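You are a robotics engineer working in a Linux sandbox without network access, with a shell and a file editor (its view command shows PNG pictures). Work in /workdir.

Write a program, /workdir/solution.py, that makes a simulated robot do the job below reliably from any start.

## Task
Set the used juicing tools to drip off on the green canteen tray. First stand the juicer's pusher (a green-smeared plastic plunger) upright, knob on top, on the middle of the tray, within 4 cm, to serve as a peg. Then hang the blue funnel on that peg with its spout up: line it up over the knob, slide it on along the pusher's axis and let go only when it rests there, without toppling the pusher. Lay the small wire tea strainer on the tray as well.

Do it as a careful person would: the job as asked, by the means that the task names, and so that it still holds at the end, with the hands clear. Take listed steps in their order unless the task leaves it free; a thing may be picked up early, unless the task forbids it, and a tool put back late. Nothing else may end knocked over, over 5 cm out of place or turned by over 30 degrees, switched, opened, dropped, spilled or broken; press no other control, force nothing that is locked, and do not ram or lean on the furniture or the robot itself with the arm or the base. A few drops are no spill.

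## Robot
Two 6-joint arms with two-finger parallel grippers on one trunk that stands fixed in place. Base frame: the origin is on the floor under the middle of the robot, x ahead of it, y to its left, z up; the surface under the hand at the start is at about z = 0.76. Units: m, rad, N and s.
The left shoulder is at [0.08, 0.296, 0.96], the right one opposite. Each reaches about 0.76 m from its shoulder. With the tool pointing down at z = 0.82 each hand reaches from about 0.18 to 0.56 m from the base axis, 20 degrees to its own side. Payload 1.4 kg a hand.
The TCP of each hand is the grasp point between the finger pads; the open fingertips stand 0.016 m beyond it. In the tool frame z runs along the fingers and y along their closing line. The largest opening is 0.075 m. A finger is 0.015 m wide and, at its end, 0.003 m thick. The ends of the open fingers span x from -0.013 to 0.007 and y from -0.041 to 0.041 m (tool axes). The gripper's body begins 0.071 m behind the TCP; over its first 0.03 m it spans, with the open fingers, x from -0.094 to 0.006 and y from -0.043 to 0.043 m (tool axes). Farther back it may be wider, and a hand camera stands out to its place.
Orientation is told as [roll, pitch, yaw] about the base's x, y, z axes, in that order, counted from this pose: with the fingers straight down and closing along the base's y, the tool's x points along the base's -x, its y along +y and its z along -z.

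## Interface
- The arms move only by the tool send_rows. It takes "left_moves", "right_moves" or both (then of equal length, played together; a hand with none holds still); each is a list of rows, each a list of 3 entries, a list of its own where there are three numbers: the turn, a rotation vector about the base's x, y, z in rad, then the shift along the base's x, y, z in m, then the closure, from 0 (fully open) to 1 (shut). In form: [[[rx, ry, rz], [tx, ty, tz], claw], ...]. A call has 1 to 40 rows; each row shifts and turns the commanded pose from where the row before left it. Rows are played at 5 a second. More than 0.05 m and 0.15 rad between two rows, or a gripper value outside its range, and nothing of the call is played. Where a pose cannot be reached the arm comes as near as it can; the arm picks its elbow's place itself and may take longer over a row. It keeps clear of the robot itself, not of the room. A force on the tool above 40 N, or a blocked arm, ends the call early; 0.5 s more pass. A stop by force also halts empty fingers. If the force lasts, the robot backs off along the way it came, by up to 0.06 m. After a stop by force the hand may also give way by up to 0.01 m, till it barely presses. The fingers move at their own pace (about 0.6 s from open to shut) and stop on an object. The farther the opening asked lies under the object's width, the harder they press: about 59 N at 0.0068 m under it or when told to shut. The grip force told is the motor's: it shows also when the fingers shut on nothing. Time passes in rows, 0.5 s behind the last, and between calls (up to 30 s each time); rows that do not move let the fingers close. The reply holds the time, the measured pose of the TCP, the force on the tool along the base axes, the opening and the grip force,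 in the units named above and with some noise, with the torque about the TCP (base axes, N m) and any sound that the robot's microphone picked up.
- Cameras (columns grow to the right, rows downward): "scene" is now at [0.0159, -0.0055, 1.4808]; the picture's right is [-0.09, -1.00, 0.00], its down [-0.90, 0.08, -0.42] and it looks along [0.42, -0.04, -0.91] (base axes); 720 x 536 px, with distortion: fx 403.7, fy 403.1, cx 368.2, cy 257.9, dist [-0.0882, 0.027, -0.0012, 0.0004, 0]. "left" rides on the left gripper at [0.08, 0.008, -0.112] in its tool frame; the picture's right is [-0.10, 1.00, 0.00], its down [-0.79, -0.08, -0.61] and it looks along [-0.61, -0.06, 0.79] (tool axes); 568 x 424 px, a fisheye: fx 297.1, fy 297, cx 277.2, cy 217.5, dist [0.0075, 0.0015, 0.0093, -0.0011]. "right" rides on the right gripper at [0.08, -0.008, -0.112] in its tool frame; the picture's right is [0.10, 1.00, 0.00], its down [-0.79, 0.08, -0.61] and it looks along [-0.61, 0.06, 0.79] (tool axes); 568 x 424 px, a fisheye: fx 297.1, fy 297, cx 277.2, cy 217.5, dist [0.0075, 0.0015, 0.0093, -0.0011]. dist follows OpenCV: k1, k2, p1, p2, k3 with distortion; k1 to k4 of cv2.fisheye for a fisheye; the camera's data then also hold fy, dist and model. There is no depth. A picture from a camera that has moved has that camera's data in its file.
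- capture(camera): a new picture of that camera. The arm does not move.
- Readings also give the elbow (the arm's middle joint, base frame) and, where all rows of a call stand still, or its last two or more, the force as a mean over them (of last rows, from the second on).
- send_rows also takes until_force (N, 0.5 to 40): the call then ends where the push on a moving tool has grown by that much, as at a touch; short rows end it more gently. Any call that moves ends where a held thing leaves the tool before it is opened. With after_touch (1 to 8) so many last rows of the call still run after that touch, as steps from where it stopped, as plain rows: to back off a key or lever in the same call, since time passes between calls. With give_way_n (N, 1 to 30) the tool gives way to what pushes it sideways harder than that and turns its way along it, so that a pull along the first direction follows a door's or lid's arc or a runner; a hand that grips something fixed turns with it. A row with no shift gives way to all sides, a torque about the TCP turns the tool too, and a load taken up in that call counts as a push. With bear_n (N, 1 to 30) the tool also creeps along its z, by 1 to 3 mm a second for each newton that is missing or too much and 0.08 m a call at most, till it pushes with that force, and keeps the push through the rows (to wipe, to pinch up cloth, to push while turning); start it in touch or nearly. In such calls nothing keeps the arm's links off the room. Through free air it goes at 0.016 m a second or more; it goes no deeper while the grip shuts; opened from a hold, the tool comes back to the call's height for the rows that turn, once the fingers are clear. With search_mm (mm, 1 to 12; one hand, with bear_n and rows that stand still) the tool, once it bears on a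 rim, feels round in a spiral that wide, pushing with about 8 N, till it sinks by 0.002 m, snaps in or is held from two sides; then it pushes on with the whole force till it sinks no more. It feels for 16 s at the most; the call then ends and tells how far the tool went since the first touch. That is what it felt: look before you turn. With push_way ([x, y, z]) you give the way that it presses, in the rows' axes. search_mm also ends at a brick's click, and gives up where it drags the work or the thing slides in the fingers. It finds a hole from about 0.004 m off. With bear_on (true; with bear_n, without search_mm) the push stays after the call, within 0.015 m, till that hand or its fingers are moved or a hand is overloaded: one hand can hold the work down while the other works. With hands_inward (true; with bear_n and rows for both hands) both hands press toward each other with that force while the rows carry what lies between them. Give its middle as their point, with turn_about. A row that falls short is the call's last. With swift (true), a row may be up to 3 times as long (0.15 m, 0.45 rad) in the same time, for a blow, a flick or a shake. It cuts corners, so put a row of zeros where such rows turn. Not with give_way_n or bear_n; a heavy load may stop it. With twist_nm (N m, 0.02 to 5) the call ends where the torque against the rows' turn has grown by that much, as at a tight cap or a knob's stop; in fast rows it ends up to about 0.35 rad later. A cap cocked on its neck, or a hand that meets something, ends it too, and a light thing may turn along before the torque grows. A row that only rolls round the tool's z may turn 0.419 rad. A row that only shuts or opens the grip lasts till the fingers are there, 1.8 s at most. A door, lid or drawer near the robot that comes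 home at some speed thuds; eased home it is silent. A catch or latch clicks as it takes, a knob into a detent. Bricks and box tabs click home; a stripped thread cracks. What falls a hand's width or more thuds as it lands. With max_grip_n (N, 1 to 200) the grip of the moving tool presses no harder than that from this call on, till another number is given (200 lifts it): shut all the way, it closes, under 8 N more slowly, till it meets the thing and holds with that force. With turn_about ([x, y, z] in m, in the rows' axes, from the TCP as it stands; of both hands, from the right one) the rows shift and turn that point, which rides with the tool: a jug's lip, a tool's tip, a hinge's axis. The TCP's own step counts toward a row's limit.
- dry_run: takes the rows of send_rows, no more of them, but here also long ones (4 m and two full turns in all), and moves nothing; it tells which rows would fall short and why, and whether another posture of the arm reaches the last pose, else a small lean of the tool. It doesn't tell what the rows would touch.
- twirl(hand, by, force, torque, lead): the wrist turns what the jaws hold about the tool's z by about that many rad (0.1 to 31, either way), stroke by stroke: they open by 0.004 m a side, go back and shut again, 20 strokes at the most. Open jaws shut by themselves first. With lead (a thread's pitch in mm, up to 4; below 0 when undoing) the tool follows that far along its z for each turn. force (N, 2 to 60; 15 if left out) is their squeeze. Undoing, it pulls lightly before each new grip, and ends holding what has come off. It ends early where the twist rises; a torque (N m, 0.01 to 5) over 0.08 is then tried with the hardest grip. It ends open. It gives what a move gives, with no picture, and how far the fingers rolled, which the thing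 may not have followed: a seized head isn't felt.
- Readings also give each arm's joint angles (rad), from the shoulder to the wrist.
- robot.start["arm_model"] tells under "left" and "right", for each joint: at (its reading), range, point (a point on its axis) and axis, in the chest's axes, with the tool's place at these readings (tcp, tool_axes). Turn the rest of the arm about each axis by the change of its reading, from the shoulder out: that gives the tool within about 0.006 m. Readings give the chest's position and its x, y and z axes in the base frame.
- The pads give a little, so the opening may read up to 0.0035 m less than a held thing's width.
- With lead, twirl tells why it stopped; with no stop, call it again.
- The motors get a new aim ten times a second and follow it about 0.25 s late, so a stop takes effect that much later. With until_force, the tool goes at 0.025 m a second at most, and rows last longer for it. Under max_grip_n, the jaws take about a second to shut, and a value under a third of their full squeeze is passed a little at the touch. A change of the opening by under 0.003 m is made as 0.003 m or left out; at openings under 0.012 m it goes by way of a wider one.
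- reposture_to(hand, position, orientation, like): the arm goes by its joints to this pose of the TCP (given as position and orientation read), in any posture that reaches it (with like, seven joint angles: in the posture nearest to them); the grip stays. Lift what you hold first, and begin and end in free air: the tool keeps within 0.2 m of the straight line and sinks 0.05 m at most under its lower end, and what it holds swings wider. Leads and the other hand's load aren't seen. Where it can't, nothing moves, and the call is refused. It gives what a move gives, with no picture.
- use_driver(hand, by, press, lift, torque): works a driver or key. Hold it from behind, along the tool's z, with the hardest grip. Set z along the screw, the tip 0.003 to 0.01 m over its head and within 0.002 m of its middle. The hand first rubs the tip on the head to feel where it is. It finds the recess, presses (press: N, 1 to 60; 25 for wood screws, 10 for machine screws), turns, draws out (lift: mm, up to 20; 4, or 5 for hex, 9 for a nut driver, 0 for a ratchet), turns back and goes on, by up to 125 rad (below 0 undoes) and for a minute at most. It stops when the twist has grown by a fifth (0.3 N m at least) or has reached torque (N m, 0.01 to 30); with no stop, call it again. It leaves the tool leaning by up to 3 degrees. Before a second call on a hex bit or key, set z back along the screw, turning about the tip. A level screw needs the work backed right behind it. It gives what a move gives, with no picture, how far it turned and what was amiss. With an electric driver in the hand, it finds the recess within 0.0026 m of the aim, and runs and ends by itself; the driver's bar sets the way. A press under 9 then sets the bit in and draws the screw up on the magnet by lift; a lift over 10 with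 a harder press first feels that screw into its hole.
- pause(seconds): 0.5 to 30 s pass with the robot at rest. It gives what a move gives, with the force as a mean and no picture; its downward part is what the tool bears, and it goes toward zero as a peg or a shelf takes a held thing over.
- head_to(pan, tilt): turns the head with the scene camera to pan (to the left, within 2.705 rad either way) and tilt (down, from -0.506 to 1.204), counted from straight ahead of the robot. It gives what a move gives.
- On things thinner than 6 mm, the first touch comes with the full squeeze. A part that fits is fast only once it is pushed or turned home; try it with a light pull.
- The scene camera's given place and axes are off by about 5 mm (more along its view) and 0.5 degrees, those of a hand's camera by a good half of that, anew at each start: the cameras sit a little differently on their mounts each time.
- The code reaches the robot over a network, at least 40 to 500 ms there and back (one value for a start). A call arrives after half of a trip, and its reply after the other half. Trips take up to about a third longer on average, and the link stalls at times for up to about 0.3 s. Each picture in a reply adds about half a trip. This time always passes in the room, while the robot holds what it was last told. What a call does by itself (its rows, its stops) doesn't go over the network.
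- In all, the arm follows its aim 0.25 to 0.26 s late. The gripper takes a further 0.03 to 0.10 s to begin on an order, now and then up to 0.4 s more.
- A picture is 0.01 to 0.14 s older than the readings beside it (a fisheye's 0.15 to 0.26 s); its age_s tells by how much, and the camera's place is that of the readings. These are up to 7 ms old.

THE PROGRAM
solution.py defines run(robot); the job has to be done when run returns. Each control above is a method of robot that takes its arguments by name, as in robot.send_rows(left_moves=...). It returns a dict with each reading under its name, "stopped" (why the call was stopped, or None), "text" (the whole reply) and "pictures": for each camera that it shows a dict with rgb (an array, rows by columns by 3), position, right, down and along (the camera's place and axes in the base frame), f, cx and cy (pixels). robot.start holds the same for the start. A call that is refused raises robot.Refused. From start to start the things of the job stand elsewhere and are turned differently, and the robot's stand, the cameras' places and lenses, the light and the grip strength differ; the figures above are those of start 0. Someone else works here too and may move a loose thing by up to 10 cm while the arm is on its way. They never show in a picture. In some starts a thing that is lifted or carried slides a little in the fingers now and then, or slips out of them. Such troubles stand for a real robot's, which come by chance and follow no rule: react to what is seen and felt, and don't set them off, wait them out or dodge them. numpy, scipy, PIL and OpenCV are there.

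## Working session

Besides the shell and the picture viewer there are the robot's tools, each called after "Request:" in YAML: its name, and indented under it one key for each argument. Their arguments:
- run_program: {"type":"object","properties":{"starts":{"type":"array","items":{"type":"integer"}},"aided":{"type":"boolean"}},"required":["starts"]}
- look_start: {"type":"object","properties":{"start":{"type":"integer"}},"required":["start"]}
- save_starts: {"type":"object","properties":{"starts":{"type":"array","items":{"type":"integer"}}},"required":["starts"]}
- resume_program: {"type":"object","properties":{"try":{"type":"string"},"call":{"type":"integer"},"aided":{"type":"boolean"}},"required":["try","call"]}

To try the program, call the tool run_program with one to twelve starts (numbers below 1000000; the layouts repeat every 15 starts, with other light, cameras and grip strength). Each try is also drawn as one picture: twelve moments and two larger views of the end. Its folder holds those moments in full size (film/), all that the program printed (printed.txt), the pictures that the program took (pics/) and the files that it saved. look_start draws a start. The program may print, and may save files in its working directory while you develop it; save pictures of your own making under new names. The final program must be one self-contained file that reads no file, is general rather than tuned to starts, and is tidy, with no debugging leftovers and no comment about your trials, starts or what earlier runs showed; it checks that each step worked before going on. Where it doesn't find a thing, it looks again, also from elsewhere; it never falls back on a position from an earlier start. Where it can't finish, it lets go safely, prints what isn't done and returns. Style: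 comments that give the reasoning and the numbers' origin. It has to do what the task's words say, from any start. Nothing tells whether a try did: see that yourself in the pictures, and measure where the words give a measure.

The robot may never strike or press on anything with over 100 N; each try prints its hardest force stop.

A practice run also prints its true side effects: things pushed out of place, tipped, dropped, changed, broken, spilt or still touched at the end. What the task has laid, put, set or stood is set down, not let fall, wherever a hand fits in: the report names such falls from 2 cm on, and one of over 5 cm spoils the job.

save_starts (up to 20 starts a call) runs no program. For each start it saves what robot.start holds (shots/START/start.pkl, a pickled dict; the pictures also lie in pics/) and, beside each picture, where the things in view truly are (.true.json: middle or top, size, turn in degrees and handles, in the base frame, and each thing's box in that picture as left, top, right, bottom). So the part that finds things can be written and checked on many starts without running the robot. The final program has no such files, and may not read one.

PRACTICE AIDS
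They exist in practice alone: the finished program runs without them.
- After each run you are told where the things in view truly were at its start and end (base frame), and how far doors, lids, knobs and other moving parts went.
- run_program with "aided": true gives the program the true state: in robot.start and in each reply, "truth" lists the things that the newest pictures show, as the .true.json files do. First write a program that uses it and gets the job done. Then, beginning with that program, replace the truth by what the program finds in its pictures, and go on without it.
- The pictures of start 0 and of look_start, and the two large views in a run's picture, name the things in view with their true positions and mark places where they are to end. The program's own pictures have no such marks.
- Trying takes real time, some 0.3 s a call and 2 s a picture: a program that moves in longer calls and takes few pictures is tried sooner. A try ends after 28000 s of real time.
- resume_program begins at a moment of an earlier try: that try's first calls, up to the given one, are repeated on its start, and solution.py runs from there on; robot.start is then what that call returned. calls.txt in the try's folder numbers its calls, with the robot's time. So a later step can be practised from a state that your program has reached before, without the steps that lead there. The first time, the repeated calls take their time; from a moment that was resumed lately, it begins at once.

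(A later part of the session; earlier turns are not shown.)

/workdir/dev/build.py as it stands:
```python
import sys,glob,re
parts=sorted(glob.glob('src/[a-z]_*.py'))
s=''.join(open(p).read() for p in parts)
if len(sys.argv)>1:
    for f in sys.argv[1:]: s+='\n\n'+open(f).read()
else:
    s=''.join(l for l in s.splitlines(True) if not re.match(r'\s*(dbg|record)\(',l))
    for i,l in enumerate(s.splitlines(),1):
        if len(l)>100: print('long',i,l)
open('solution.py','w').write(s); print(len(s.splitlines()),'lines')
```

```bash
cd /workdir; cat src/c_seeing.py
```

```text
# ---------------------------------------------------------------------------------------------
# Seeing: the contours of the shapes are fitted to the edges in the pictures

class View:
    """One picture, with the camera's pose as far as it is known."""

    def __init__(self, picture):
        axes = np.array([picture["right"], picture["down"], picture["along"]], float).T
        axes = Rotation.from_matrix(axes).as_matrix()       # the figures come rounded
        self.pose = self.stated = frame(picture["position"], axes)
        self.things = {}    # those that may hide one another
        self.likenesses = {}
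        self.lens = np.array([[picture["f"], 0, picture["cx"]],
                              [0, picture["fy"], picture["cy"]], [0, 0, 1]], float)
        self.dist = np.array(picture["dist"], float)
        self.fisheye = picture["model"] == "fisheye"
        # Steel and robot are grey, so they give the camera's colour cast.  However warm or cold
        # that is, their green stays about midway between red and blue, unlike a coloured thing's.
        rgb = picture["rgb"].astype(np.float32) / 255
        top, (red, green, blue) = rgb.max(2), cv2.split(rgb)
        grey = rgb[(np.abs((red + blue) / 2 - green) < 0.15 * green) & (top > 0.15) & (top < 0.9)]
        if len(grey):
            rgb = np.clip(rgb / np.median(grey / grey.mean(1, keepdims=True), axis=0), 0, 1)
        rgb = cv2.GaussianBlur(rgb, (0, 0), 0.6)
        self.hsv = cv2.cvtColor(rgb, cv2.COLOR_RGB2HSV)
        # Lightness counts less than colour: reflections change it most.
        self.lab = cv2.cvtColor(rgb, cv2.COLOR_RGB2Lab) * np.float32([0.6, 1, 1])
        self.usable = cv2.erode((top > 0).astype(np.uint8), np.ones((5, 5)), borderValue=0)

    @property
    def position(self):
        return self.pose[:3, 3]

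    def colour(self, low_hue, high_hue, saturation):
        """Where the hue (degrees) is in this range, and the picture is bright enough to tell."""
        h, s, v = cv2.split(self.hsv)
        return np.float32((h > low_hue) & (h < high_hue) & (s > saturation) & (v > 0.12))

    def likeness_at(self, kind, points):
        """How much the picture looks like this kind of thing at the points, from 0 to 1."""
        if kind not in self.likenesses:
            self.likenesses[kind] = kind.likeness(self) * self.usable
        return read(self.likenesses[kind], self.project(np.array(points, ndmin=3)),
                    cv2.BORDER_CONSTANT)

    def project(self, points):
        x, y, z = np.moveaxis((points - self.position) @ self.pose[:3, :3], -1, 0)
        k = self.dist
        if self.fisheye:
            radius = np.hypot(x, y) + 1e-12
            angle = np.arctan2(radius, z)
            scale = angle * np.polyval([*k[::-1], 1], np.minimum(angle, 1.4) ** 2) / radius
            u, v = x * scale, y * scale
        else:
            x, y = x / np.maximum(z, 1e-3), y / np.maximum(z, 1e-3)
            square = x * x + y * y
            scale = np.polyval([k[4], k[1], k[0], 1], np.minimum(square, 2))
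            u = x * scale + 2 * k[2] * x * y + k[3] * (square + 2 * x * x)
            v = y * scale + 2 * k[3] * x * y + k[2] * (square + 2 * y * y)
        return np.stack([u, v], -1) * self.lens[[0, 1], [0, 1]] + self.lens[:2, 2]

    def rays(self, pixels):
        undistort = cv2.fisheye.undistortPoints if self.fisheye else cv2.undistortPoints
        flat = undistort(np.reshape(pixels, (-1, 1, 2)).astype(float), self.lens, self.dist)
        rays = np.c_[flat[:, 0], np.ones(len(flat))] @ self.pose[:3, :3].T
        return rays / norm(rays, axis=1)[:, None]

    def at_height(self, pixels, z):
        rays = self.rays(pixels)
        return self.position + rays * ((z - self.position[2]) / rays[:, 2:])

    def mask_fingers(self, fingers):
        """Leave out what the fingers hide, with a margin of 4 pixels."""
        for edges in fingers.edges:
            corners = self.project(placed(fingers.pose, np.concatenate(edges)))
            hull = cv2.convexHull(corners.round().astype(np.int32))
            cv2.fillConvexPoly(self.usable, hull, 0)
            cv2.polylines(self.usable, [hull], True, 0, 8)

    def mask_balls(self, balls):
        """Leave out what these balls hide."""
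        for ball in balls:
            way = ball[:3] - self.position
            if way @ self.pose[:3, 2] > 1.5 * ball[3]:
                across = np.linalg.svd(way[None])[2][1:]
                rim = self.project(ball[:3] + ring(ball[3], 0, 12)[:, :2] @ across)
                cv2.fillConvexPoly(self.usable, rim.round().astype(np.int32), 0)

    def outline(self, thing):
        """The thing's contour in view: points (own frame), pixels, outward normals (picture)."""
        metres_per_pixel = norm(thing.position - self.position) / self.lens[0, 0]
        eye = placed(inv(thing.pose), self.position)
        points, ways = thing.contour(eye, np.clip(2.5 * metres_per_pixel, 0.002, 0.004))
        pixels = self.project(placed(thing.pose, points))
        ways = self.project(placed(thing.pose, points + 1e-4 * ways)) - pixels
        normals = np.c_[-ways[:, 1], ways[:, 0]] / (norm(ways, axis=1)[:, None] + 1e-12)
        seen = read(self.usable, pixels[None], cv2.BORDER_CONSTANT)[0] > 0
        for solid in self.things.values():
            if isinstance(solid, Turned) and solid is not thing:
                back = inv(solid.pose)
                seen &= ~solid.hides(placed(back @ thing.pose, points), placed(back, self.position))
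        return points[seen], pixels[seen], normals[seen]

    def contrast(self, thing, pixels, normals):
        """How strongly the picture shows a contour of the thing across the normals there."""
        def fall(inner, outer):
            change = (read(self.lab, pixels + inner * normals)
                      - read(self.lab, pixels + outer * normals))
            return norm(change, axis=-1) if thing.tint is None else change @ thing.tint

        if thing.wires:     # a wire is brighter or darker than both its sides
            scale = self.lens[0, 0] / norm(thing.position - self.position)
            return np.max([fall(0, -half) + fall(0, half) - fall(-half, half)
                           for half in 1 + scale * np.array(thing.wires)], axis=0) / 2
        return np.maximum(fall(-0.6, 0.6), 0)

    def best_shift(self, thing, span):
        """The shift (pixels, up to span) that lays the contour best on the picture, and the
        match there: 0 for no edge at all, towards 1 for a sharp one all along."""
        _, pixels, normals = self.outline(thing)
        if len(pixels) == 0:
            return np.zeros(2), 0.0
        steps = 1.5 * np.arange(-(span // 1.5), span // 1.5 + 1)
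        shifts, stride = grid(steps, steps), 1 + len(pixels) // 150
        moved, normals = pixels[::stride] + shifts[:, None], normals[::stride]
        # An edge that crosses the contour is no evidence for it.
        strength = np.maximum(self.contrast(thing, moved, normals)
                              - self.contrast(Thing, moved, normals[:, ::-1] * [1, -1]), 0)
        # A contrast of 2, a little above the grain, counts half; under 30 points prove little.
        match = (strength / (strength + 2)).sum(1) / max(len(normals), 30)
        best = np.argmax(match * (1 - 0.15 * (norm(shifts, axis=1) / (span + 1)) ** 2))
        return shifts[best], match[best]

    def match(self, thing):
        return self.best_shift(thing, 0)[1]

    def find_edges(self, thing, reach):
        """For each contour point the best edge within reach (pixels), and a weight for it.

        Over a long reach single points go astray, so the contour is first shifted as a whole.
        """
        points, pixels, normals = self.outline(thing)
        if len(points) == 0:
            return points, pixels, normals, np.zeros(0)
        belief = 1
        if reach > 8:
            shift, match = self.best_shift(thing, reach)
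            pixels, reach, belief = pixels + shift, reach // 4 + 1, match > thing.least_match
        offsets = np.arange(-reach - 0.5, reach + 0.6, 0.5)
        across = pixels + offsets[:, None, None] * normals
        along = normals[:, ::-1] * [1, -1]
        strength = np.mean([self.contrast(thing, across + k * along, normals)
                            for k in (-1.5, 0, 1.5)], axis=0)
        before, here, after = strength[:-2], strength[1:-1], strength[2:]
        weight = belief * here / (here + 3) * ((here > before) & (here >= after))
        best = (weight * np.exp(-0.7 * (offsets[1:-1, None] / reach) ** 2)).argmax(0)
        pick = best, np.arange(len(points))
        summit = 0.25 * (before - after) / np.minimum(before - 2 * here + after, -1e-6)
        offset = offsets[best + 1] + np.clip(summit[pick], -0.25, 0.25)
        return points, pixels + offset[:, None] * normals, normals, weight[pick]


def read(image, pixels, border=cv2.BORDER_REPLICATE):
    return cv2.remap(image, pixels.astype(np.float32), None, cv2.INTER_LINEAR, borderMode=border)


def slack(shift, height, tilt, spin):
    """How far a pose may be off: level, in height (m), in tilt and round the vertical (deg).
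    It is kept as the stiffness of a spring that holds the pose."""
    spread = np.r_[shift, shift, height, np.array([tilt, tilt, spin]) * DEG]
    return np.diag(np.maximum(spread, 1e-5) ** -2)


def carried(thing):
    """The slack of a thing in the hand: that of the arm's readings, as given."""
    return slack(0.008, 0.008, 4, 0 if thing.round else 4)


def pinched(thing, tool):
    """The slack of a thing between the pads, which can slide and swing only along them."""
    axes = tool[:3, :3].T
    lever = np.cross(np.eye(3), thing.position - tool[:3, 3])
    at_tool = np.block([[axes, axes @ lever], [0 * axes, axes]])
    spread = np.r_[0.004, 0.001, 0.004, 2 * DEG, 4 * DEG, 2 * DEG]
    return at_tool.T @ np.diag(spread ** -2) @ at_tool


def align(pairs, free, reaches=(7, 5, 3, 3, 2)):
    """Correct the poses of the views and things in free (each with its slack) by least squares,
    so that for every (view, thing) of pairs the contour lies on the edges."""
    column = {body: slice(6 * i, 6 * i + 6) for i, body in enumerate(free)}
    expected = {body: body.pose for body in free}
    stiffness = block_diag(*free.values())
    for reach in reaches:
        matches = [(view, thing, *view.find_edges(thing, reach)) for view, thing in pairs]
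        for _ in range(3):
            normal = stiffness.copy()
            pull = stiffness @ np.concatenate([step_between(b.pose, expected[b]) for b in free])
            for view, thing, points, edges, normals, weight in matches:
                world = placed(thing.pose, points)
                probes = view.project(world + 1e-5 * np.eye(4, 3)[:, None])
                across = ((probes - edges) * normals).sum(2)
                miss, slope = across[3], (across[:3] - across[3]).T / 1e-5
                jacobian = np.zeros((len(points), len(pull)))
                for body, sign in ((thing, 1), (view, -1)):
                    if body in free:
                        moment = np.cross(world - body.position, slope)
                        jacobian[:, column[body]] = sign * np.c_[slope, moment]
                # Edges far from the contour belong to something else (Cauchy weights).
                trust = weight ** 2 / (1 + (3 * miss / reach) ** 2)
                normal += jacobian.T @ (jacobian * trust[:, None])
                pull -= jacobian.T @ (trust * miss)
            change = np.linalg.solve(normal, pull)
            for body in free:
                body.pose = stepped(body.pose, change[column[body]])


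def align_best(body, starts, pairs, free, reaches):
    """Align from each of these poses of one body, and keep the outcome that matches best.
    The first is the expected one, which wins unless another is better by more than the grain
    of a picture accounts for (0.04)."""
    before, outcomes = {each: each.pose for each in free}, []
    for start in starts:
        for each, pose in (before | {body: start}).items():
            each.pose = pose
        align(pairs, free, reaches)
        outcomes.append((sum(view.match(thing) for view, thing in pairs) - 0.04 * bool(outcomes),
                         {each: each.pose for each in free}))
    for each, pose in max(outcomes, key=lambda outcome: outcome[0])[1].items():
        each.pose = pose


def slide_onto_edges(view, thing, span):
    """Shift the thing level to where its contour fits the picture best; returns the match."""
    shift, match = view.best_shift(thing, span)
    middle = placed(thing.pose, thing.middle)
    thing.pose = shifted(thing.pose, view.at_height(view.project(middle) + shift, middle[2])[0]
                         - middle)
    return match


def largest_patch(mask):
    """The pixels of the largest connected patch of a mask, small gaps closed."""
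    mask = cv2.morphologyEx(mask.astype(np.uint8), cv2.MORPH_OPEN, np.ones((3, 3)))
    mask = cv2.morphologyEx(mask, cv2.MORPH_CLOSE, np.ones((5, 5)))
    count, labels, stats, _ = cv2.connectedComponentsWithStats(mask)
    if count < 2:
        return np.zeros((0, 2))
    return np.argwhere(labels == 1 + stats[1:, cv2.CC_STAT_AREA].argmax())[:, ::-1]


def find_tray(view):
    pixels = largest_patch(Tray.likeness(view))
    if len(pixels) < 3000:      # the tray covers some 25000 pixels of the head camera's picture
        return None
    points = view.at_height(pixels, COUNTER_Z + 0.02)
    middle, sides, angle = cv2.minAreaRect(points[:, :2].astype(np.float32))
    heading = ((angle + 90 * (sides[0] > sides[1]) + 90) % 180 - 90) * DEG
    tray = Tray(frame([*middle, COUNTER_Z], turn(heading * UP)))
    align([(view, tray)], {tray: slack(0.05, 0, 0, 10)}, (30, 30, 15, 8, 8, 4, 3))
    return tray if view.match(tray) > tray.sure_match else None


def find_fences(view, tray):
    """Boxes that the arms keep out of, or none if the juicer does not show.  The job needs
    nothing behind the tray, where the cups stand, or right of it, where the sealer is."""
    # The juicer stands left of the tray and is told by its green lid, whose skirt is 0.15 m up.
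    # It is sought only there, since tray and floor take on that green where they are overexposed.
    (x, y), skirt, region = tray.position[:2], COUNTER_Z + 0.15, np.zeros_like(view.usable)
    corners = view.project(grid([0.25, 0.9], [y + 0.3, y + 0.8], [skirt]))
    cv2.fillConvexPoly(region, cv2.convexHull(corners.astype(np.int32)), 1)
    lid = largest_patch(Pusher.likeness(view) * region)
    if len(lid) < 3000:         # it covers some 10000 pixels
        return []
    return fences(view.at_height(lid, skirt)[:, :2].min(0), tray)


def fences(lid, tray):
    """The boxes, given the least x and y of the lid's green.

    The juicer's ends are half round, of radius 0.081 m, about two axes 0.093 m apart.  The green
    tells the front axis to about 0.004 m, and three times that is added all round.
    """
    (x, y), axis = tray.position[:2], np.r_[lid + [0.078, 0.072], COUNTER_Z]
    juicer = [[(-dx, -dy, 0), (0.093 + dx, dy, 0.24)] for dx, dy, _ in ring(0.093, 0, 32)[1:8]]
    beside = [[(-0.121, -0.042, 0), (0, 0.042, 0.072)],     # the handle of its pulp box
              [(0.02, -0.057, 0), (0.28, 1, 0.24)],         # the cups behind and left of it
              [(-1, 0.243, 0), (2, 2, 2)]]                  # the partition on the left
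    return [*(axis + np.array(juicer + beside)),
            [(x + 0.195, -1, 0), (2, y + 0.2, 1.15)],
            [(x - 0.14, -1, 0), (2, y - 0.24, 1.18)],
            [(-1, -1, 0), (0.165, 1, 0.87)]]                # the robot's stand, as dry_run tells it


def candidates(views, kind, height, boxes):
    """The places within the arms' reach where the views show most of this kind of thing's look.

    Each picture is spread out on a level plane at the height of the thing's middle.  There the
    thing lies at the same place in all of them, while taller and lower things do not.  Places
    deep in the boxes are left out.
    """
    cell = 0.004
    xs, ys = np.arange(0.14, 0.86, cell), np.arange(-0.45, 0.6, cell)
    points = grid(xs, ys, [height]).reshape(len(xs), len(ys), 3)
    plan = sum(view.likeness_at(kind, points) for view in views)
    blob = (cv2.GaussianBlur(plan, (0, 0), 0.6 * kind.size / cell)
            - cv2.GaussianBlur(plan, (0, 0), 1.4 * kind.size / cell))
    peaks = (blob == cv2.dilate(blob, np.ones((9, 9)))) & (blob > 0.05)
    points = points[peaks][np.argsort(-blob[peaks])]
    cores = np.array(boxes) + [[0.05, 0.05, 0], [-0.05, -0.05, 0]]
    return points[gaps_to_boxes(points, cores) > 0][:6]
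```

```bash
cd /workdir; python3 dev/build.py; grep -n "dbg\|prelude\|open(\|pickle\|truth\|record(" solution.py; awk 'length>100' solution.py | head; diff /tmp/solution_044.py solution.py; cp solution.py /tmp/solution_048.py; rm -rf /tmp/src_v13; cp -r src /tmp/src_v13; md5sum solution.py
```

```text
1602 lines
1250a1251
> TOOLS = [Pusher, Funnel, Strainer]      # in the order of their steps
1417,1419c1418,1419
<             if plan.room < TIGHT and (
<                     thing.toppled if other is thing else
<                     other is not base and room_with(other, shifted(other.pose, -UP)) > TIGHT):
---
>             if plan.room < TIGHT and (thing.toppled if other is thing else
>                                       room_with(other, shifted(other.pose, -UP)) > TIGHT):
1514,1515c1514,1515
<         """Move the thing to one of the places on the base, or else make way for that.  The hand
<         ends empty, come what may."""
---
>         """Move the thing to one of the places on the base, or else make way for that, without
>         undoing an earlier step.  The hand ends empty, come what may."""
1517c1517,1518
<             other for other in self.things.values() if type(other) is not Tray])
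---
>             other for kind, other in self.things.items()
>             if kind in TOOLS[TOOLS.index(type(thing)):]])
441cd2d24419e1c29f519f743848d7fc  solution.py
```

Request:
run_program:
  starts: [149,150,151,152,153,154,155,156,157,158,159,160]

```text
start 149: the program ran to its end; ended at 551 s after 293 calls; force stops 0; side effects: none; picture: runs/048_start149/film.png
truly, at the start (base frame, m): juicer pusher middle [0.648, 0.19, 0.833], turned 89.0 degrees; serving tray top [0.39, -0.14, 0.764], turned -90.0 degrees; funnel middle [0.407, 0.171, 0.822], turned 19.0 degrees; tea strainer middle [0.229, 0.336, 0.784], turned 93.0 degrees; canteen tray middle [0.39, -0.14, 0.771], turned -90.0 degrees; pulp lump middle [0.355, 0.371, 0.792], turned 99.0 degrees; pulp box middle [0.356, 0.367, 0.805], turned -90.0 degrees; cup sealer middle [0.352, -0.507, 0.97], turned -90.0 degrees; pulp lump middle [0.358, 0.351, 0.795], turned 160.0 degrees; left juicer latch middle [0.439, 0.451, 0.89], turned to 0.0 degrees (shut 0.0, open 28.0); sealer drawer middle [0.316, -0.512, 0.822], slid to 0.0 (shut 0.0, open 0.125); yellow power lead middle [0.395, 0.63, 1.003]; plastic cup middle [0.491, 0.504, 0.823], turned 110.0 degrees; juicer lid middle [0.462, 0.367, 0.947], turned -90.0 degrees; juicer middle [0.484, 0.367, 0.835], turned -90.0 degrees; juicer strainer middle [0.49, 0.361, 0.889], turned -90.0 degrees
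truly, at the end (base frame, m): juicer pusher middle [0.4, -0.149, 0.837], turned 40.0 degrees; serving tray top [0.39, -0.14, 0.764], turned -90.0 degrees; funnel middle [0.407, -0.155, 0.915], turned -40.0 degrees; tea strainer middle [0.361, -0.011, 0.788], turned -1.0 degrees; juicer lid middle [0.462, 0.367, 0.947], turned -90.0 degrees; right juicer latch middle [0.439, 0.283, 0.89], turned to 0.0 degrees (shut 0.0, open 28.0); left juicer latch middle [0.439, 0.451, 0.89], turned to 0.0 degrees (shut 0.0, open 28.0); pulp lump middle [0.358, 0.351, 0.795], turned 160.0 degrees; pulp box middle [0.356, 0.367, 0.805], turned -90.0 degrees; pulp lump middle [0.355, 0.371, 0.792], turned 99.0 degrees; juicer strainer middle [0.49, 0.361, 0.889], turned -90.0 degrees; film roll middle [0.356, -0.512, 1.152], turned to -0.0 degrees (shut 0.0, open 360.0); pulp lump middle [0.358, 0.379, 0.78], turned -89.0 degrees; cup sealer middle [0.352, -0.507, 0.97], turned -90.0 degrees; sealer plate middle [0.341, -0.512, 0.944], slid to -0.0 (shut 0.0, open 0.026); yellow power lead middle [0.395, 0.63, 1.003]
truly, parts that move: left juicer latch turns from 0 (shut) to 28 (open) degrees: 0 at the start, 0 to 0 on the way, 0 at the end; sealer drawer slides from 0 (shut) to 125 (open) mm: 0 at the start, 0 to 0 on the way, 0 at the end; right juicer latch turns from 0 (shut) to 28 (open) degrees: 0 at the start, 0 to 0 on the way, 0 at the end; film roll turns from 0 (shut) to 360 (open) degrees: -0 at the start, -0 to -0 on the way, -0 at the end; sealer plate slides from 0 (shut) to 26 (open) mm: -0 at the start, -0 to -0 on the way, -0 at the end; sealer power switch turns from -10 (shut) to 10 (open) degrees: -10 at the start, -10 to -10 on the way, -10 at the end; tool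 drawer slides from 0 (shut) to 340 (open) mm: 0 at the start, 0 to 0 on the way, 0 at the end; golden syrup bottle flip lid turns from 0 (shut) to 150 (open) degrees: -0 at the start, -0 to -0 on the way, -0 at the end
Could not stand the pusher on the middle of the tray yet: the left arm was stopped: stopped in row 5 (left hand): the held thing left the tool; the commanded pose is now the measured one
Could not lay the strainer on the tray yet: the strainer is not where it was
Done: all three tools are on the tray.

start 150: the program ran to its end; ended at 311 s after 195 calls; force stops 0; side effects: none; picture: runs/048_start150/film.png
truly, at the start (base frame, m): juicer pusher middle [0.542, 0.148, 0.833], turned -156.0 degrees; serving tray top [0.39, -0.14, 0.764], turned -90.0 degrees; funnel middle [0.37, 0.17, 0.822], turned -90.0 degrees; tea strainer middle [0.243, 0.203, 0.784], turned 95.0 degrees; canteen tray middle [0.39, -0.14, 0.771], turned -90.0 degrees; cup sealer middle [0.352, -0.507, 0.97], turned -90.0 degrees; yellow power lead middle [0.395, 0.63, 1.003]; sealer drawer middle [0.316, -0.512, 0.822], slid to 0.0 (shut 0.0, open 0.125); left juicer latch middle [0.439, 0.451, 0.89], turned to 0.0 degrees (shut 0.0, open 28.0); juicer lid middle [0.462, 0.367, 0.947], turned -90.0 degrees; pulp lump middle [0.355, 0.371, 0.792], turned 99.0 degrees; pulp box middle [0.356, 0.367, 0.805], turned -90.0 degrees; pulp lump middle [0.358, 0.351, 0.795], turned 160.0 degrees; pulp lump middle [0.358, 0.379, 0.78], turned -89.0 degrees; right juicer latch middle [0.439, 0.283, 0.89], turned to 0.0 degrees (shut 0.0, open 28.0); juicer strainer middle [0.49, 0.361, 0.889], turned -90.0 degrees
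truly, at the end (base frame, m): juicer pusher middle [0.393, -0.145, 0.837], turned 144.0 degrees; serving tray top [0.39, -0.14, 0.764], turned -90.0 degrees; funnel middle [0.383, -0.142, 0.914], turned 170.0 degrees; tea strainer middle [0.355, -0.011, 0.788], turned -151.0 degrees; juicer lid middle [0.462, 0.367, 0.947], turned -90.0 degrees; right juicer latch middle [0.439, 0.283, 0.89], turned to 0.0 degrees (shut 0.0, open 28.0); left juicer latch middle [0.439, 0.451, 0.89], turned to 0.0 degrees (shut 0.0, open 28.0); pulp lump middle [0.358, 0.351, 0.795], turned 160.0 degrees; pulp box middle [0.356, 0.367, 0.805], turned -90.0 degrees; pulp lump middle [0.355, 0.371, 0.792], turned 99.0 degrees; film roll middle [0.356, -0.512, 1.152], turned to -0.0 degrees (shut 0.0, open 360.0); cup sealer middle [0.352, -0.507, 0.97], turned -90.0 degrees; sealer plate middle [0.341, -0.512, 0.944], slid to -0.0 (shut 0.0, open 0.026); juicer strainer middle [0.49, 0.361, 0.889], turned -90.0 degrees; pulp lump middle [0.358, 0.379, 0.78], turned -89.0 degrees; yellow power lead middle [0.395, 0.63, 1.003]
truly, parts that move: sealer drawer slides from 0 (shut) to 125 (open) mm: 0 at the start, 0 to 0 on the way, 0 at the end; left juicer latch turns from 0 (shut) to 28 (open) degrees: 0 at the start, 0 to 0 on the way, 0 at the end; right juicer latch turns from 0 (shut) to 28 (open) degrees: 0 at the start, 0 to 0 on the way, 0 at the end; film roll turns from 0 (shut) to 360 (open) degrees: -0 at the start, -0 to -0 on the way, -0 at the end; sealer plate slides from 0 (shut) to 26 (open) mm: -0 at the start, -0 to -0 on the way, -0 at the end; sealer power switch turns from -10 (shut) to 10 (open) degrees: -10 at the start, -10 to -10 on the way, -10 at the end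; tool drawer slides from 0 (shut) to 340 (open) mm: 0 at the start, 0 to 0 on the way, 0 at the end; golden syrup bottle flip lid turns from 0 (shut) to 150 (open) degrees: -0 at the start, -0 to -0 on the way, -0 at the end
Done: all three tools are on the tray.

start 151: the program ran to its end; ended at 387 s after 196 calls; force stops 0; side effects: none; picture: runs/048_start151/film.png
truly, at the start (base frame, m): juicer pusher middle [0.694, 0.216, 0.833], turned 151.0 degrees; serving tray top [0.44, -0.09, 0.764], turned -90.0 degrees; funnel middle [0.413, 0.222, 0.822], turned -90.0 degrees; tea strainer middle [0.299, 0.314, 0.784], turned -84.0 degrees; pulp lump middle [0.408, 0.401, 0.795], turned 160.0 degrees; pulp lump middle [0.409, 0.4, 0.779], turned -39.0 degrees; pulp lump middle [0.405, 0.421, 0.792], turned 99.0 degrees; pulp box middle [0.406, 0.417, 0.805], turned -90.0 degrees; right juicer latch middle [0.489, 0.333, 0.89], turned to 0.0 degrees (shut 0.0, open 28.0); canteen tray middle [0.44, -0.09, 0.771], turned -90.0 degrees; pulp lump middle [0.408, 0.429, 0.78], turned -89.0 degrees; pulp lump middle [0.437, 0.429, 0.797], turned -149.0 degrees; pulp lump middle [0.437, 0.433, 0.782], turned 10.0 degrees; juicer lid middle [0.512, 0.417, 0.947], turned -90.0 degrees; sealer drawer middle [0.367, -0.462, 0.822], slid to 0.0001 (shut 0.0, open 0.125); cup sealer middle [0.402, -0.457, 0.97], turned -90.0 degrees
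truly, at the end (base frame, m): juicer pusher middle [0.441, -0.094, 0.837], turned 142.0 degrees; serving tray top [0.44, -0.09, 0.764], turned -90.0 degrees; funnel middle [0.432, -0.098, 0.914], turned -152.0 degrees; tea strainer middle [0.407, 0.037, 0.788], turned -150.0 degrees; juicer lid middle [0.512, 0.417, 0.947], turned -90.0 degrees; film roll middle [0.406, -0.462, 1.152], turned to 0.0 degrees (shut 0.0, open 360.0); right juicer latch middle [0.489, 0.333, 0.89], turned to 0.0 degrees (shut 0.0, open 28.0); sealer plate middle [0.391, -0.462, 0.944], slid to 0.0 (shut 0.0, open 0.026); cup sealer middle [0.402, -0.457, 0.97], turned -90.0 degrees; pulp lump middle [0.408, 0.401, 0.795], turned 160.0 degrees; sealer power switch middle [0.336, -0.547, 1.006], turned to -10.0 degrees (shut -10.0, open 10.0); pulp box middle [0.406, 0.417, 0.805], turned -90.0 degrees; pulp lump middle [0.405, 0.421, 0.792], turned 99.0 degrees; left juicer latch middle [0.489, 0.501, 0.89], turned to 0.0 degrees (shut 0.0, open 28.0); pulp lump middle [0.409, 0.4, 0.779], turned -39.0 degrees; juicer strainer middle [0.54, 0.411, 0.889], turned -90.0 degrees
truly, parts that move: right juicer latch turns from 0 (shut) to 28 (open) degrees: 0 at the start, 0 to 0 on the way, 0 at the end; sealer drawer slides from 0 (shut) to 125 (open) mm: 0.1 at the start, 0.1 to 0.1 on the way, 0.1 at the end; left juicer latch turns from 0 (shut) to 28 (open) degrees: 0 at the start, 0 to 0 on the way, 0 at the end; film roll turns from 0 (shut) to 360 (open) degrees: 0 at the start, 0 to 0 on the way, 0 at the end; sealer power switch turns from -10 (shut) to 10 (open) degrees: -10 at the start, -10 to -10 on the way, -10 at the end; sealer plate slides from 0 (shut) to 26 (open)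 mm: 0 at the start, 0 to 0 on the way, 0 at the end; tool drawer slides from 0 (shut) to 340 (open) mm: 0 at the start, 0 to 0 on the way, 0 at the end; golden syrup bottle flip lid turns from 0 (shut) to 150 (open) degrees: -0 at the start, -0 to -0 on the way, -0 at the end
Done: all three tools are on the tray.

start 152: the program ran to its end; ended at 332 s after 189 calls; force stops 0; side effects: none; picture: runs/048_start152/film.png
truly, at the start (base frame, m): juicer pusher middle [0.652, 0.178, 0.833], turned 76.0 degrees; serving tray top [0.49, -0.14, 0.764], turned -90.0 degrees; funnel middle [0.491, 0.176, 0.822], turned -33.0 degrees; tea strainer middle [0.338, 0.186, 0.784], turned 98.0 degrees; pulp lump middle [0.458, 0.351, 0.795], turned 160.0 degrees; pulp lump middle [0.455, 0.371, 0.792], turned 99.0 degrees; pulp lump middle [0.459, 0.35, 0.779], turned -39.0 degrees; pulp box middle [0.456, 0.367, 0.805], turned -90.0 degrees; pulp lump middle [0.488, 0.349, 0.789], turned -108.0 degrees; pulp lump middle [0.487, 0.379, 0.797], turned -149.0 degrees; canteen tray middle [0.49, -0.14, 0.771], turned -90.0 degrees; sealer drawer middle [0.416, -0.512, 0.822], slid to 0.0 (shut 0.0, open 0.125); pulp lump middle [0.487, 0.383, 0.782], turned 10.0 degrees; sealer plate middle [0.441, -0.512, 0.944], slid to -0.0 (shut 0.0, open 0.026); right juicer latch middle [0.539, 0.283, 0.89], turned to 0.0 degrees (shut 0.0, open 28.0); cup sealer middle [0.452, -0.507, 0.97], turned -90.0 degrees
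truly, at the end (base frame, m): juicer pusher middle [0.492, -0.144, 0.837], turned 16.0 degrees; serving tray top [0.49, -0.14, 0.764], turned -90.0 degrees; funnel middle [0.5, -0.149, 0.914], turned -32.0 degrees; tea strainer middle [0.46, -0.006, 0.788], turned 179.0 degrees; juicer lid middle [0.562, 0.367, 0.947], turned -90.0 degrees; film roll middle [0.456, -0.512, 1.152], turned to -0.0 degrees (shut 0.0, open 360.0); right juicer latch middle [0.539, 0.283, 0.89], turned to 0.0 degrees (shut 0.0, open 28.0); pulp lump middle [0.458, 0.351, 0.795], turned 160.0 degrees; pulp lump middle [0.455, 0.371, 0.792], turned 99.0 degrees; sealer plate middle [0.441, -0.512, 0.944], slid to -0.0 (shut 0.0, open 0.026); pulp box middle [0.456, 0.367, 0.805], turned -90.0 degrees; cup sealer middle [0.452, -0.507, 0.97], turned -90.0 degrees; pulp lump middle [0.458, 0.379, 0.78], turned -89.0 degrees; left juicer latch middle [0.539, 0.451, 0.89], turned to 0.0 degrees (shut 0.0, open 28.0); pulp lump middle [0.487, 0.379, 0.797], turned -149.0 degrees; pulp lump middle [0.488, 0.349, 0.789], turned -108.0 degrees
truly, parts that move: sealer drawer slides from 0 (shut) to 125 (open) mm: 0 at the start, 0 to 0 on the way, 0 at the end; sealer plate slides from 0 (shut) to 26 (open) mm: -0 at the start, -0 to -0 on the way, -0 at the end; right juicer latch turns from 0 (shut) to 28 (open) degrees: 0 at the start, 0 to 0 on the way, 0 at the end; film roll turns from 0 (shut) to 360 (open) degrees: -0 at the start, -0 to -0 on the way, -0 at the end; left juicer latch turns from 0 (shut) to 28 (open) degrees: 0 at the start, 0 to 0 on the way, 0 at the end; sealer power switch turns from -10 (shut) to 10 (open) degrees: -10 at the start, -10 to -10 on the way, -10 at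 the end; tool drawer slides from 0 (shut) to 340 (open) mm: 0 at the start, 0 to 0 on the way, 0 at the end
Done: all three tools are on the tray.

start 153: the program ran to its end; ended at 336 s after 202 calls; force stops 0; side effects: none; picture: runs/048_start153/film.png
truly, at the start (base frame, m): juicer pusher middle [0.704, 0.177, 0.833], turned -106.0 degrees; serving tray top [0.49, -0.14, 0.764], turned -90.0 degrees; funnel middle [0.484, 0.17, 0.822], turned 175.0 degrees; tea strainer middle [0.33, 0.194, 0.784], turned -94.0 degrees; pulp lump middle [0.458, 0.351, 0.795], turned 160.0 degrees; pulp lump middle [0.455, 0.371, 0.792], turned 99.0 degrees; pulp lump middle [0.459, 0.35, 0.779], turned -39.0 degrees; pulp box middle [0.456, 0.367, 0.805], turned -90.0 degrees; pulp lump middle [0.488, 0.349, 0.789], turned -108.0 degrees; pulp lump middle [0.487, 0.379, 0.797], turned -149.0 degrees; sealer drawer middle [0.416, -0.512, 0.822], slid to 0.0 (shut 0.0, open 0.125); sealer plate middle [0.441, -0.512, 0.944], slid to -0.0 (shut 0.0, open 0.026); canteen tray middle [0.49, -0.14, 0.771], turned -90.0 degrees; cup sealer middle [0.452, -0.507, 0.97], turned -90.0 degrees; right juicer latch middle [0.539, 0.283, 0.89], turned to 0.0 degrees (shut 0.0, open 28.0); juicer lid middle [0.562, 0.367, 0.947], turned -90.0 degrees
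truly, at the end (base frame, m): juicer pusher middle [0.492, -0.142, 0.837], turned -147.0 degrees; serving tray top [0.49, -0.14, 0.764], turned -90.0 degrees; funnel middle [0.482, -0.141, 0.914], turned 179.0 degrees; tea strainer middle [0.463, -0.005, 0.788], turned 0.0 degrees; juicer lid middle [0.562, 0.367, 0.947], turned -90.0 degrees; pulp lump middle [0.458, 0.351, 0.795], turned 160.0 degrees; pulp lump middle [0.455, 0.371, 0.792], turned 99.0 degrees; pulp box middle [0.456, 0.367, 0.805], turned -90.0 degrees; right juicer latch middle [0.539, 0.283, 0.89], turned to 0.0 degrees (shut 0.0, open 28.0); left juicer latch middle [0.539, 0.451, 0.89], turned to 0.0 degrees (shut 0.0, open 28.0); pulp lump middle [0.458, 0.379, 0.78], turned -89.0 degrees; pulp lump middle [0.459, 0.35, 0.779], turned -39.0 degrees; film roll middle [0.456, -0.512, 1.152], turned to -0.0 degrees (shut 0.0, open 360.0); sealer plate middle [0.441, -0.512, 0.944], slid to -0.0 (shut 0.0, open 0.026); cup sealer middle [0.452, -0.507, 0.97], turned -90.0 degrees; yellow power lead middle [0.495, 0.63, 1.003]
truly, parts that move: sealer drawer slides from 0 (shut) to 125 (open) mm: 0 at the start, 0 to 0 on the way, 0 at the end; sealer plate slides from 0 (shut) to 26 (open) mm: -0 at the start, -0 to -0 on the way, -0 at the end; right juicer latch turns from 0 (shut) to 28 (open) degrees: 0 at the start, 0 to 0 on the way, 0 at the end; film roll turns from 0 (shut) to 360 (open) degrees: -0 at the start, -0 to -0 on the way, -0 at the end; left juicer latch turns from 0 (shut) to 28 (open) degrees: 0 at the start, 0 to 0 on the way, 0 at the end; sealer power switch turns from -10 (shut) to 10 (open) degrees: -10 at the start, -10 to -10 on the way, -10 at the end; golden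 syrup bottle flip lid turns from 0 (shut) to 150 (open) degrees: -0 at the start, -0 to -0 on the way, -0 at the end; tool drawer slides from 0 (shut) to 340 (open) mm: 0 at the start, 0 to 0 on the way, 0 at the end
Could not stand the pusher on the middle of the tray yet: the left arm was stopped: stopped in row 7 (left hand): the held thing left the tool; the commanded pose is now the measured one
Done: all three tools are on the tray.

start 154: the program ran to its end; ended at 275 s after 175 calls; force stops 0; side effects: none; picture: runs/048_start154/film.png
truly, at the start (base frame, m): juicer pusher middle [0.627, 0.179, 0.833], turned -175.0 degrees; serving tray top [0.44, -0.14, 0.764], turned -90.0 degrees; funnel middle [0.411, 0.183, 0.822], turned -95.0 degrees; tea strainer middle [0.275, 0.307, 0.784], turned 92.0 degrees; pulp box middle [0.406, 0.367, 0.805], turned -90.0 degrees; right juicer latch middle [0.489, 0.283, 0.89], turned to 0.0 degrees (shut 0.0, open 28.0); pulp lump middle [0.408, 0.379, 0.78], turned -89.0 degrees; canteen tray middle [0.44, -0.14, 0.771], turned -90.0 degrees; sealer drawer middle [0.366, -0.512, 0.822], slid to 0.0 (shut 0.0, open 0.125); cup sealer middle [0.402, -0.507, 0.97], turned -90.0 degrees; juicer lid middle [0.512, 0.367, 0.947], turned -90.0 degrees; juicer middle [0.534, 0.367, 0.835], turned -90.0 degrees; juicer strainer middle [0.54, 0.361, 0.889], turned -90.0 degrees; tool drawer middle [0.438, 0.2, 0.647], slid to 0.0 (shut 0.0, open 0.34); film roll middle [0.406, -0.512, 1.152], turned to -0.0 degrees (shut 0.0, open 360.0); plastic cup middle [0.541, 0.504, 0.823], turned 110.0 degrees
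truly, at the end (base frame, m): juicer pusher middle [0.44, -0.146, 0.837], turned 137.0 degrees; serving tray top [0.44, -0.14, 0.764], turned -90.0 degrees; funnel middle [0.43, -0.148, 0.914], turned -165.0 degrees; tea strainer middle [0.408, -0.007, 0.788], turned -165.0 degrees; juicer lid middle [0.512, 0.367, 0.947], turned -90.0 degrees; right juicer latch middle [0.489, 0.283, 0.89], turned to 0.0 degrees (shut 0.0, open 28.0); pulp lump middle [0.408, 0.351, 0.795], turned 160.0 degrees; pulp lump middle [0.405, 0.371, 0.792], turned 99.0 degrees; pulp box middle [0.406, 0.367, 0.805], turned -90.0 degrees; left juicer latch middle [0.489, 0.451, 0.89], turned to 0.0 degrees (shut 0.0, open 28.0); film roll middle [0.406, -0.512, 1.152], turned to -0.0 degrees (shut 0.0, open 360.0); pulp lump middle [0.409, 0.35, 0.779], turned -39.0 degrees; pulp lump middle [0.408, 0.379, 0.78], turned -89.0 degrees; sealer plate middle [0.391, -0.512, 0.944], slid to -0.0 (shut 0.0, open 0.026); cup sealer middle [0.402, -0.507, 0.97], turned -90.0 degrees; juicer strainer middle [0.54, 0.361, 0.889], turned -90.0 degrees
truly, parts that move: right juicer latch turns from 0 (shut) to 28 (open) degrees: 0 at the start, 0 to 0 on the way, 0 at the end; sealer drawer slides from 0 (shut) to 125 (open) mm: 0 at the start, 0 to 0 on the way, 0 at the end; tool drawer slides from 0 (shut) to 340 (open) mm: 0 at the start, 0 to 0 on the way, 0 at the end; film roll turns from 0 (shut) to 360 (open) degrees: -0 at the start, -0 to -0 on the way, -0 at the end; left juicer latch turns from 0 (shut) to 28 (open) degrees: 0 at the start, 0 to 0 on the way, 0 at the end; sealer power switch turns from -10 (shut) to 10 (open) degrees: -10 at the start, -10 to -10 on the way, -10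 at the end; sealer plate slides from 0 (shut) to 26 (open) mm: -0 at the start, -0 to -0 on the way, -0 at the end; golden syrup bottle flip lid turns from 0 (shut) to 150 (open) degrees: -0 at the start, -0 to -0 on the way, -0 at the end
Done: all three tools are on the tray.

start 155: the program ran to its end; ended at 336 s after 204 calls; force stops 0; side effects: none; picture: runs/048_start155/film.png
truly, at the start (base frame, m): juicer pusher middle [0.67, 0.2, 0.833], turned 9.0 degrees; serving tray top [0.44, -0.09, 0.764], turned -90.0 degrees; funnel middle [0.426, 0.241, 0.822], turned 177.0 degrees; tea strainer middle [0.3, 0.26, 0.784], turned -90.0 degrees; canteen tray middle [0.44, -0.09, 0.771], turned -90.0 degrees; pulp lump middle [0.405, 0.421, 0.792], turned 99.0 degrees; pulp box middle [0.406, 0.417, 0.805], turned -90.0 degrees; right juicer latch middle [0.489, 0.333, 0.89], turned to 0.0 degrees (shut 0.0, open 28.0); pulp lump middle [0.408, 0.429, 0.78], turned -89.0 degrees; pulp lump middle [0.437, 0.433, 0.782], turned 10.0 degrees; juicer lid middle [0.512, 0.417, 0.947], turned -90.0 degrees; sealer drawer middle [0.366, -0.462, 0.822], slid to 0.0 (shut 0.0, open 0.125); cup sealer middle [0.402, -0.457, 0.97], turned -90.0 degrees; juicer middle [0.534, 0.417, 0.835], turned -90.0 degrees; juicer strainer middle [0.54, 0.411, 0.889], turned -90.0 degrees; tool drawer middle [0.438, 0.25, 0.647], slid to 0.0 (shut 0.0, open 0.34)
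truly, at the end (base frame, m): juicer pusher middle [0.443, -0.094, 0.837], turned -21.0 degrees; serving tray top [0.44, -0.09, 0.764], turned -90.0 degrees; funnel middle [0.432, -0.091, 0.914], turned 168.0 degrees; tea strainer middle [0.406, 0.038, 0.788], turned -150.0 degrees; juicer lid middle [0.512, 0.417, 0.947], turned -90.0 degrees; right juicer latch middle [0.489, 0.333, 0.89], turned to 0.0 degrees (shut 0.0, open 28.0); film roll middle [0.406, -0.462, 1.152], turned to -0.0 degrees (shut 0.0, open 360.0); sealer plate middle [0.391, -0.462, 0.944], slid to -0.0 (shut 0.0, open 0.026); cup sealer middle [0.402, -0.457, 0.97], turned -90.0 degrees; pulp lump middle [0.408, 0.401, 0.795], turned 160.0 degrees; pulp lump middle [0.405, 0.421, 0.792], turned 99.0 degrees; pulp box middle [0.406, 0.417, 0.805], turned -90.0 degrees; left juicer latch middle [0.489, 0.501, 0.89], turned to 0.0 degrees (shut 0.0, open 28.0); pulp lump middle [0.409, 0.4, 0.779], turned -39.0 degrees; pulp lump middle [0.408, 0.429, 0.78], turned -89.0 degrees; sealer power switch middle [0.336, -0.547, 1.006], turned to -10.0 degrees (shut -10.0, open 10.0)
truly, parts that move: right juicer latch turns from 0 (shut) to 28 (open) degrees: 0 at the start, 0 to 0 on the way, 0 at the end; sealer drawer slides from 0 (shut) to 125 (open) mm: 0 at the start, 0 to 0 on the way, 0 at the end; tool drawer slides from 0 (shut) to 340 (open) mm: 0 at the start, 0 to 0 on the way, 0 at the end; film roll turns from 0 (shut) to 360 (open) degrees: -0 at the start, -0 to -0 on the way, -0 at the end; left juicer latch turns from 0 (shut) to 28 (open) degrees: 0 at the start, 0 to 0 on the way, 0 at the end; sealer power switch turns from -10 (shut) to 10 (open) degrees: -10 at the start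, -10 to -10 on the way, -10 at the end; sealer plate slides from 0 (shut) to 26 (open) mm: -0 at the start, -0 to -0 on the way, -0 at the end
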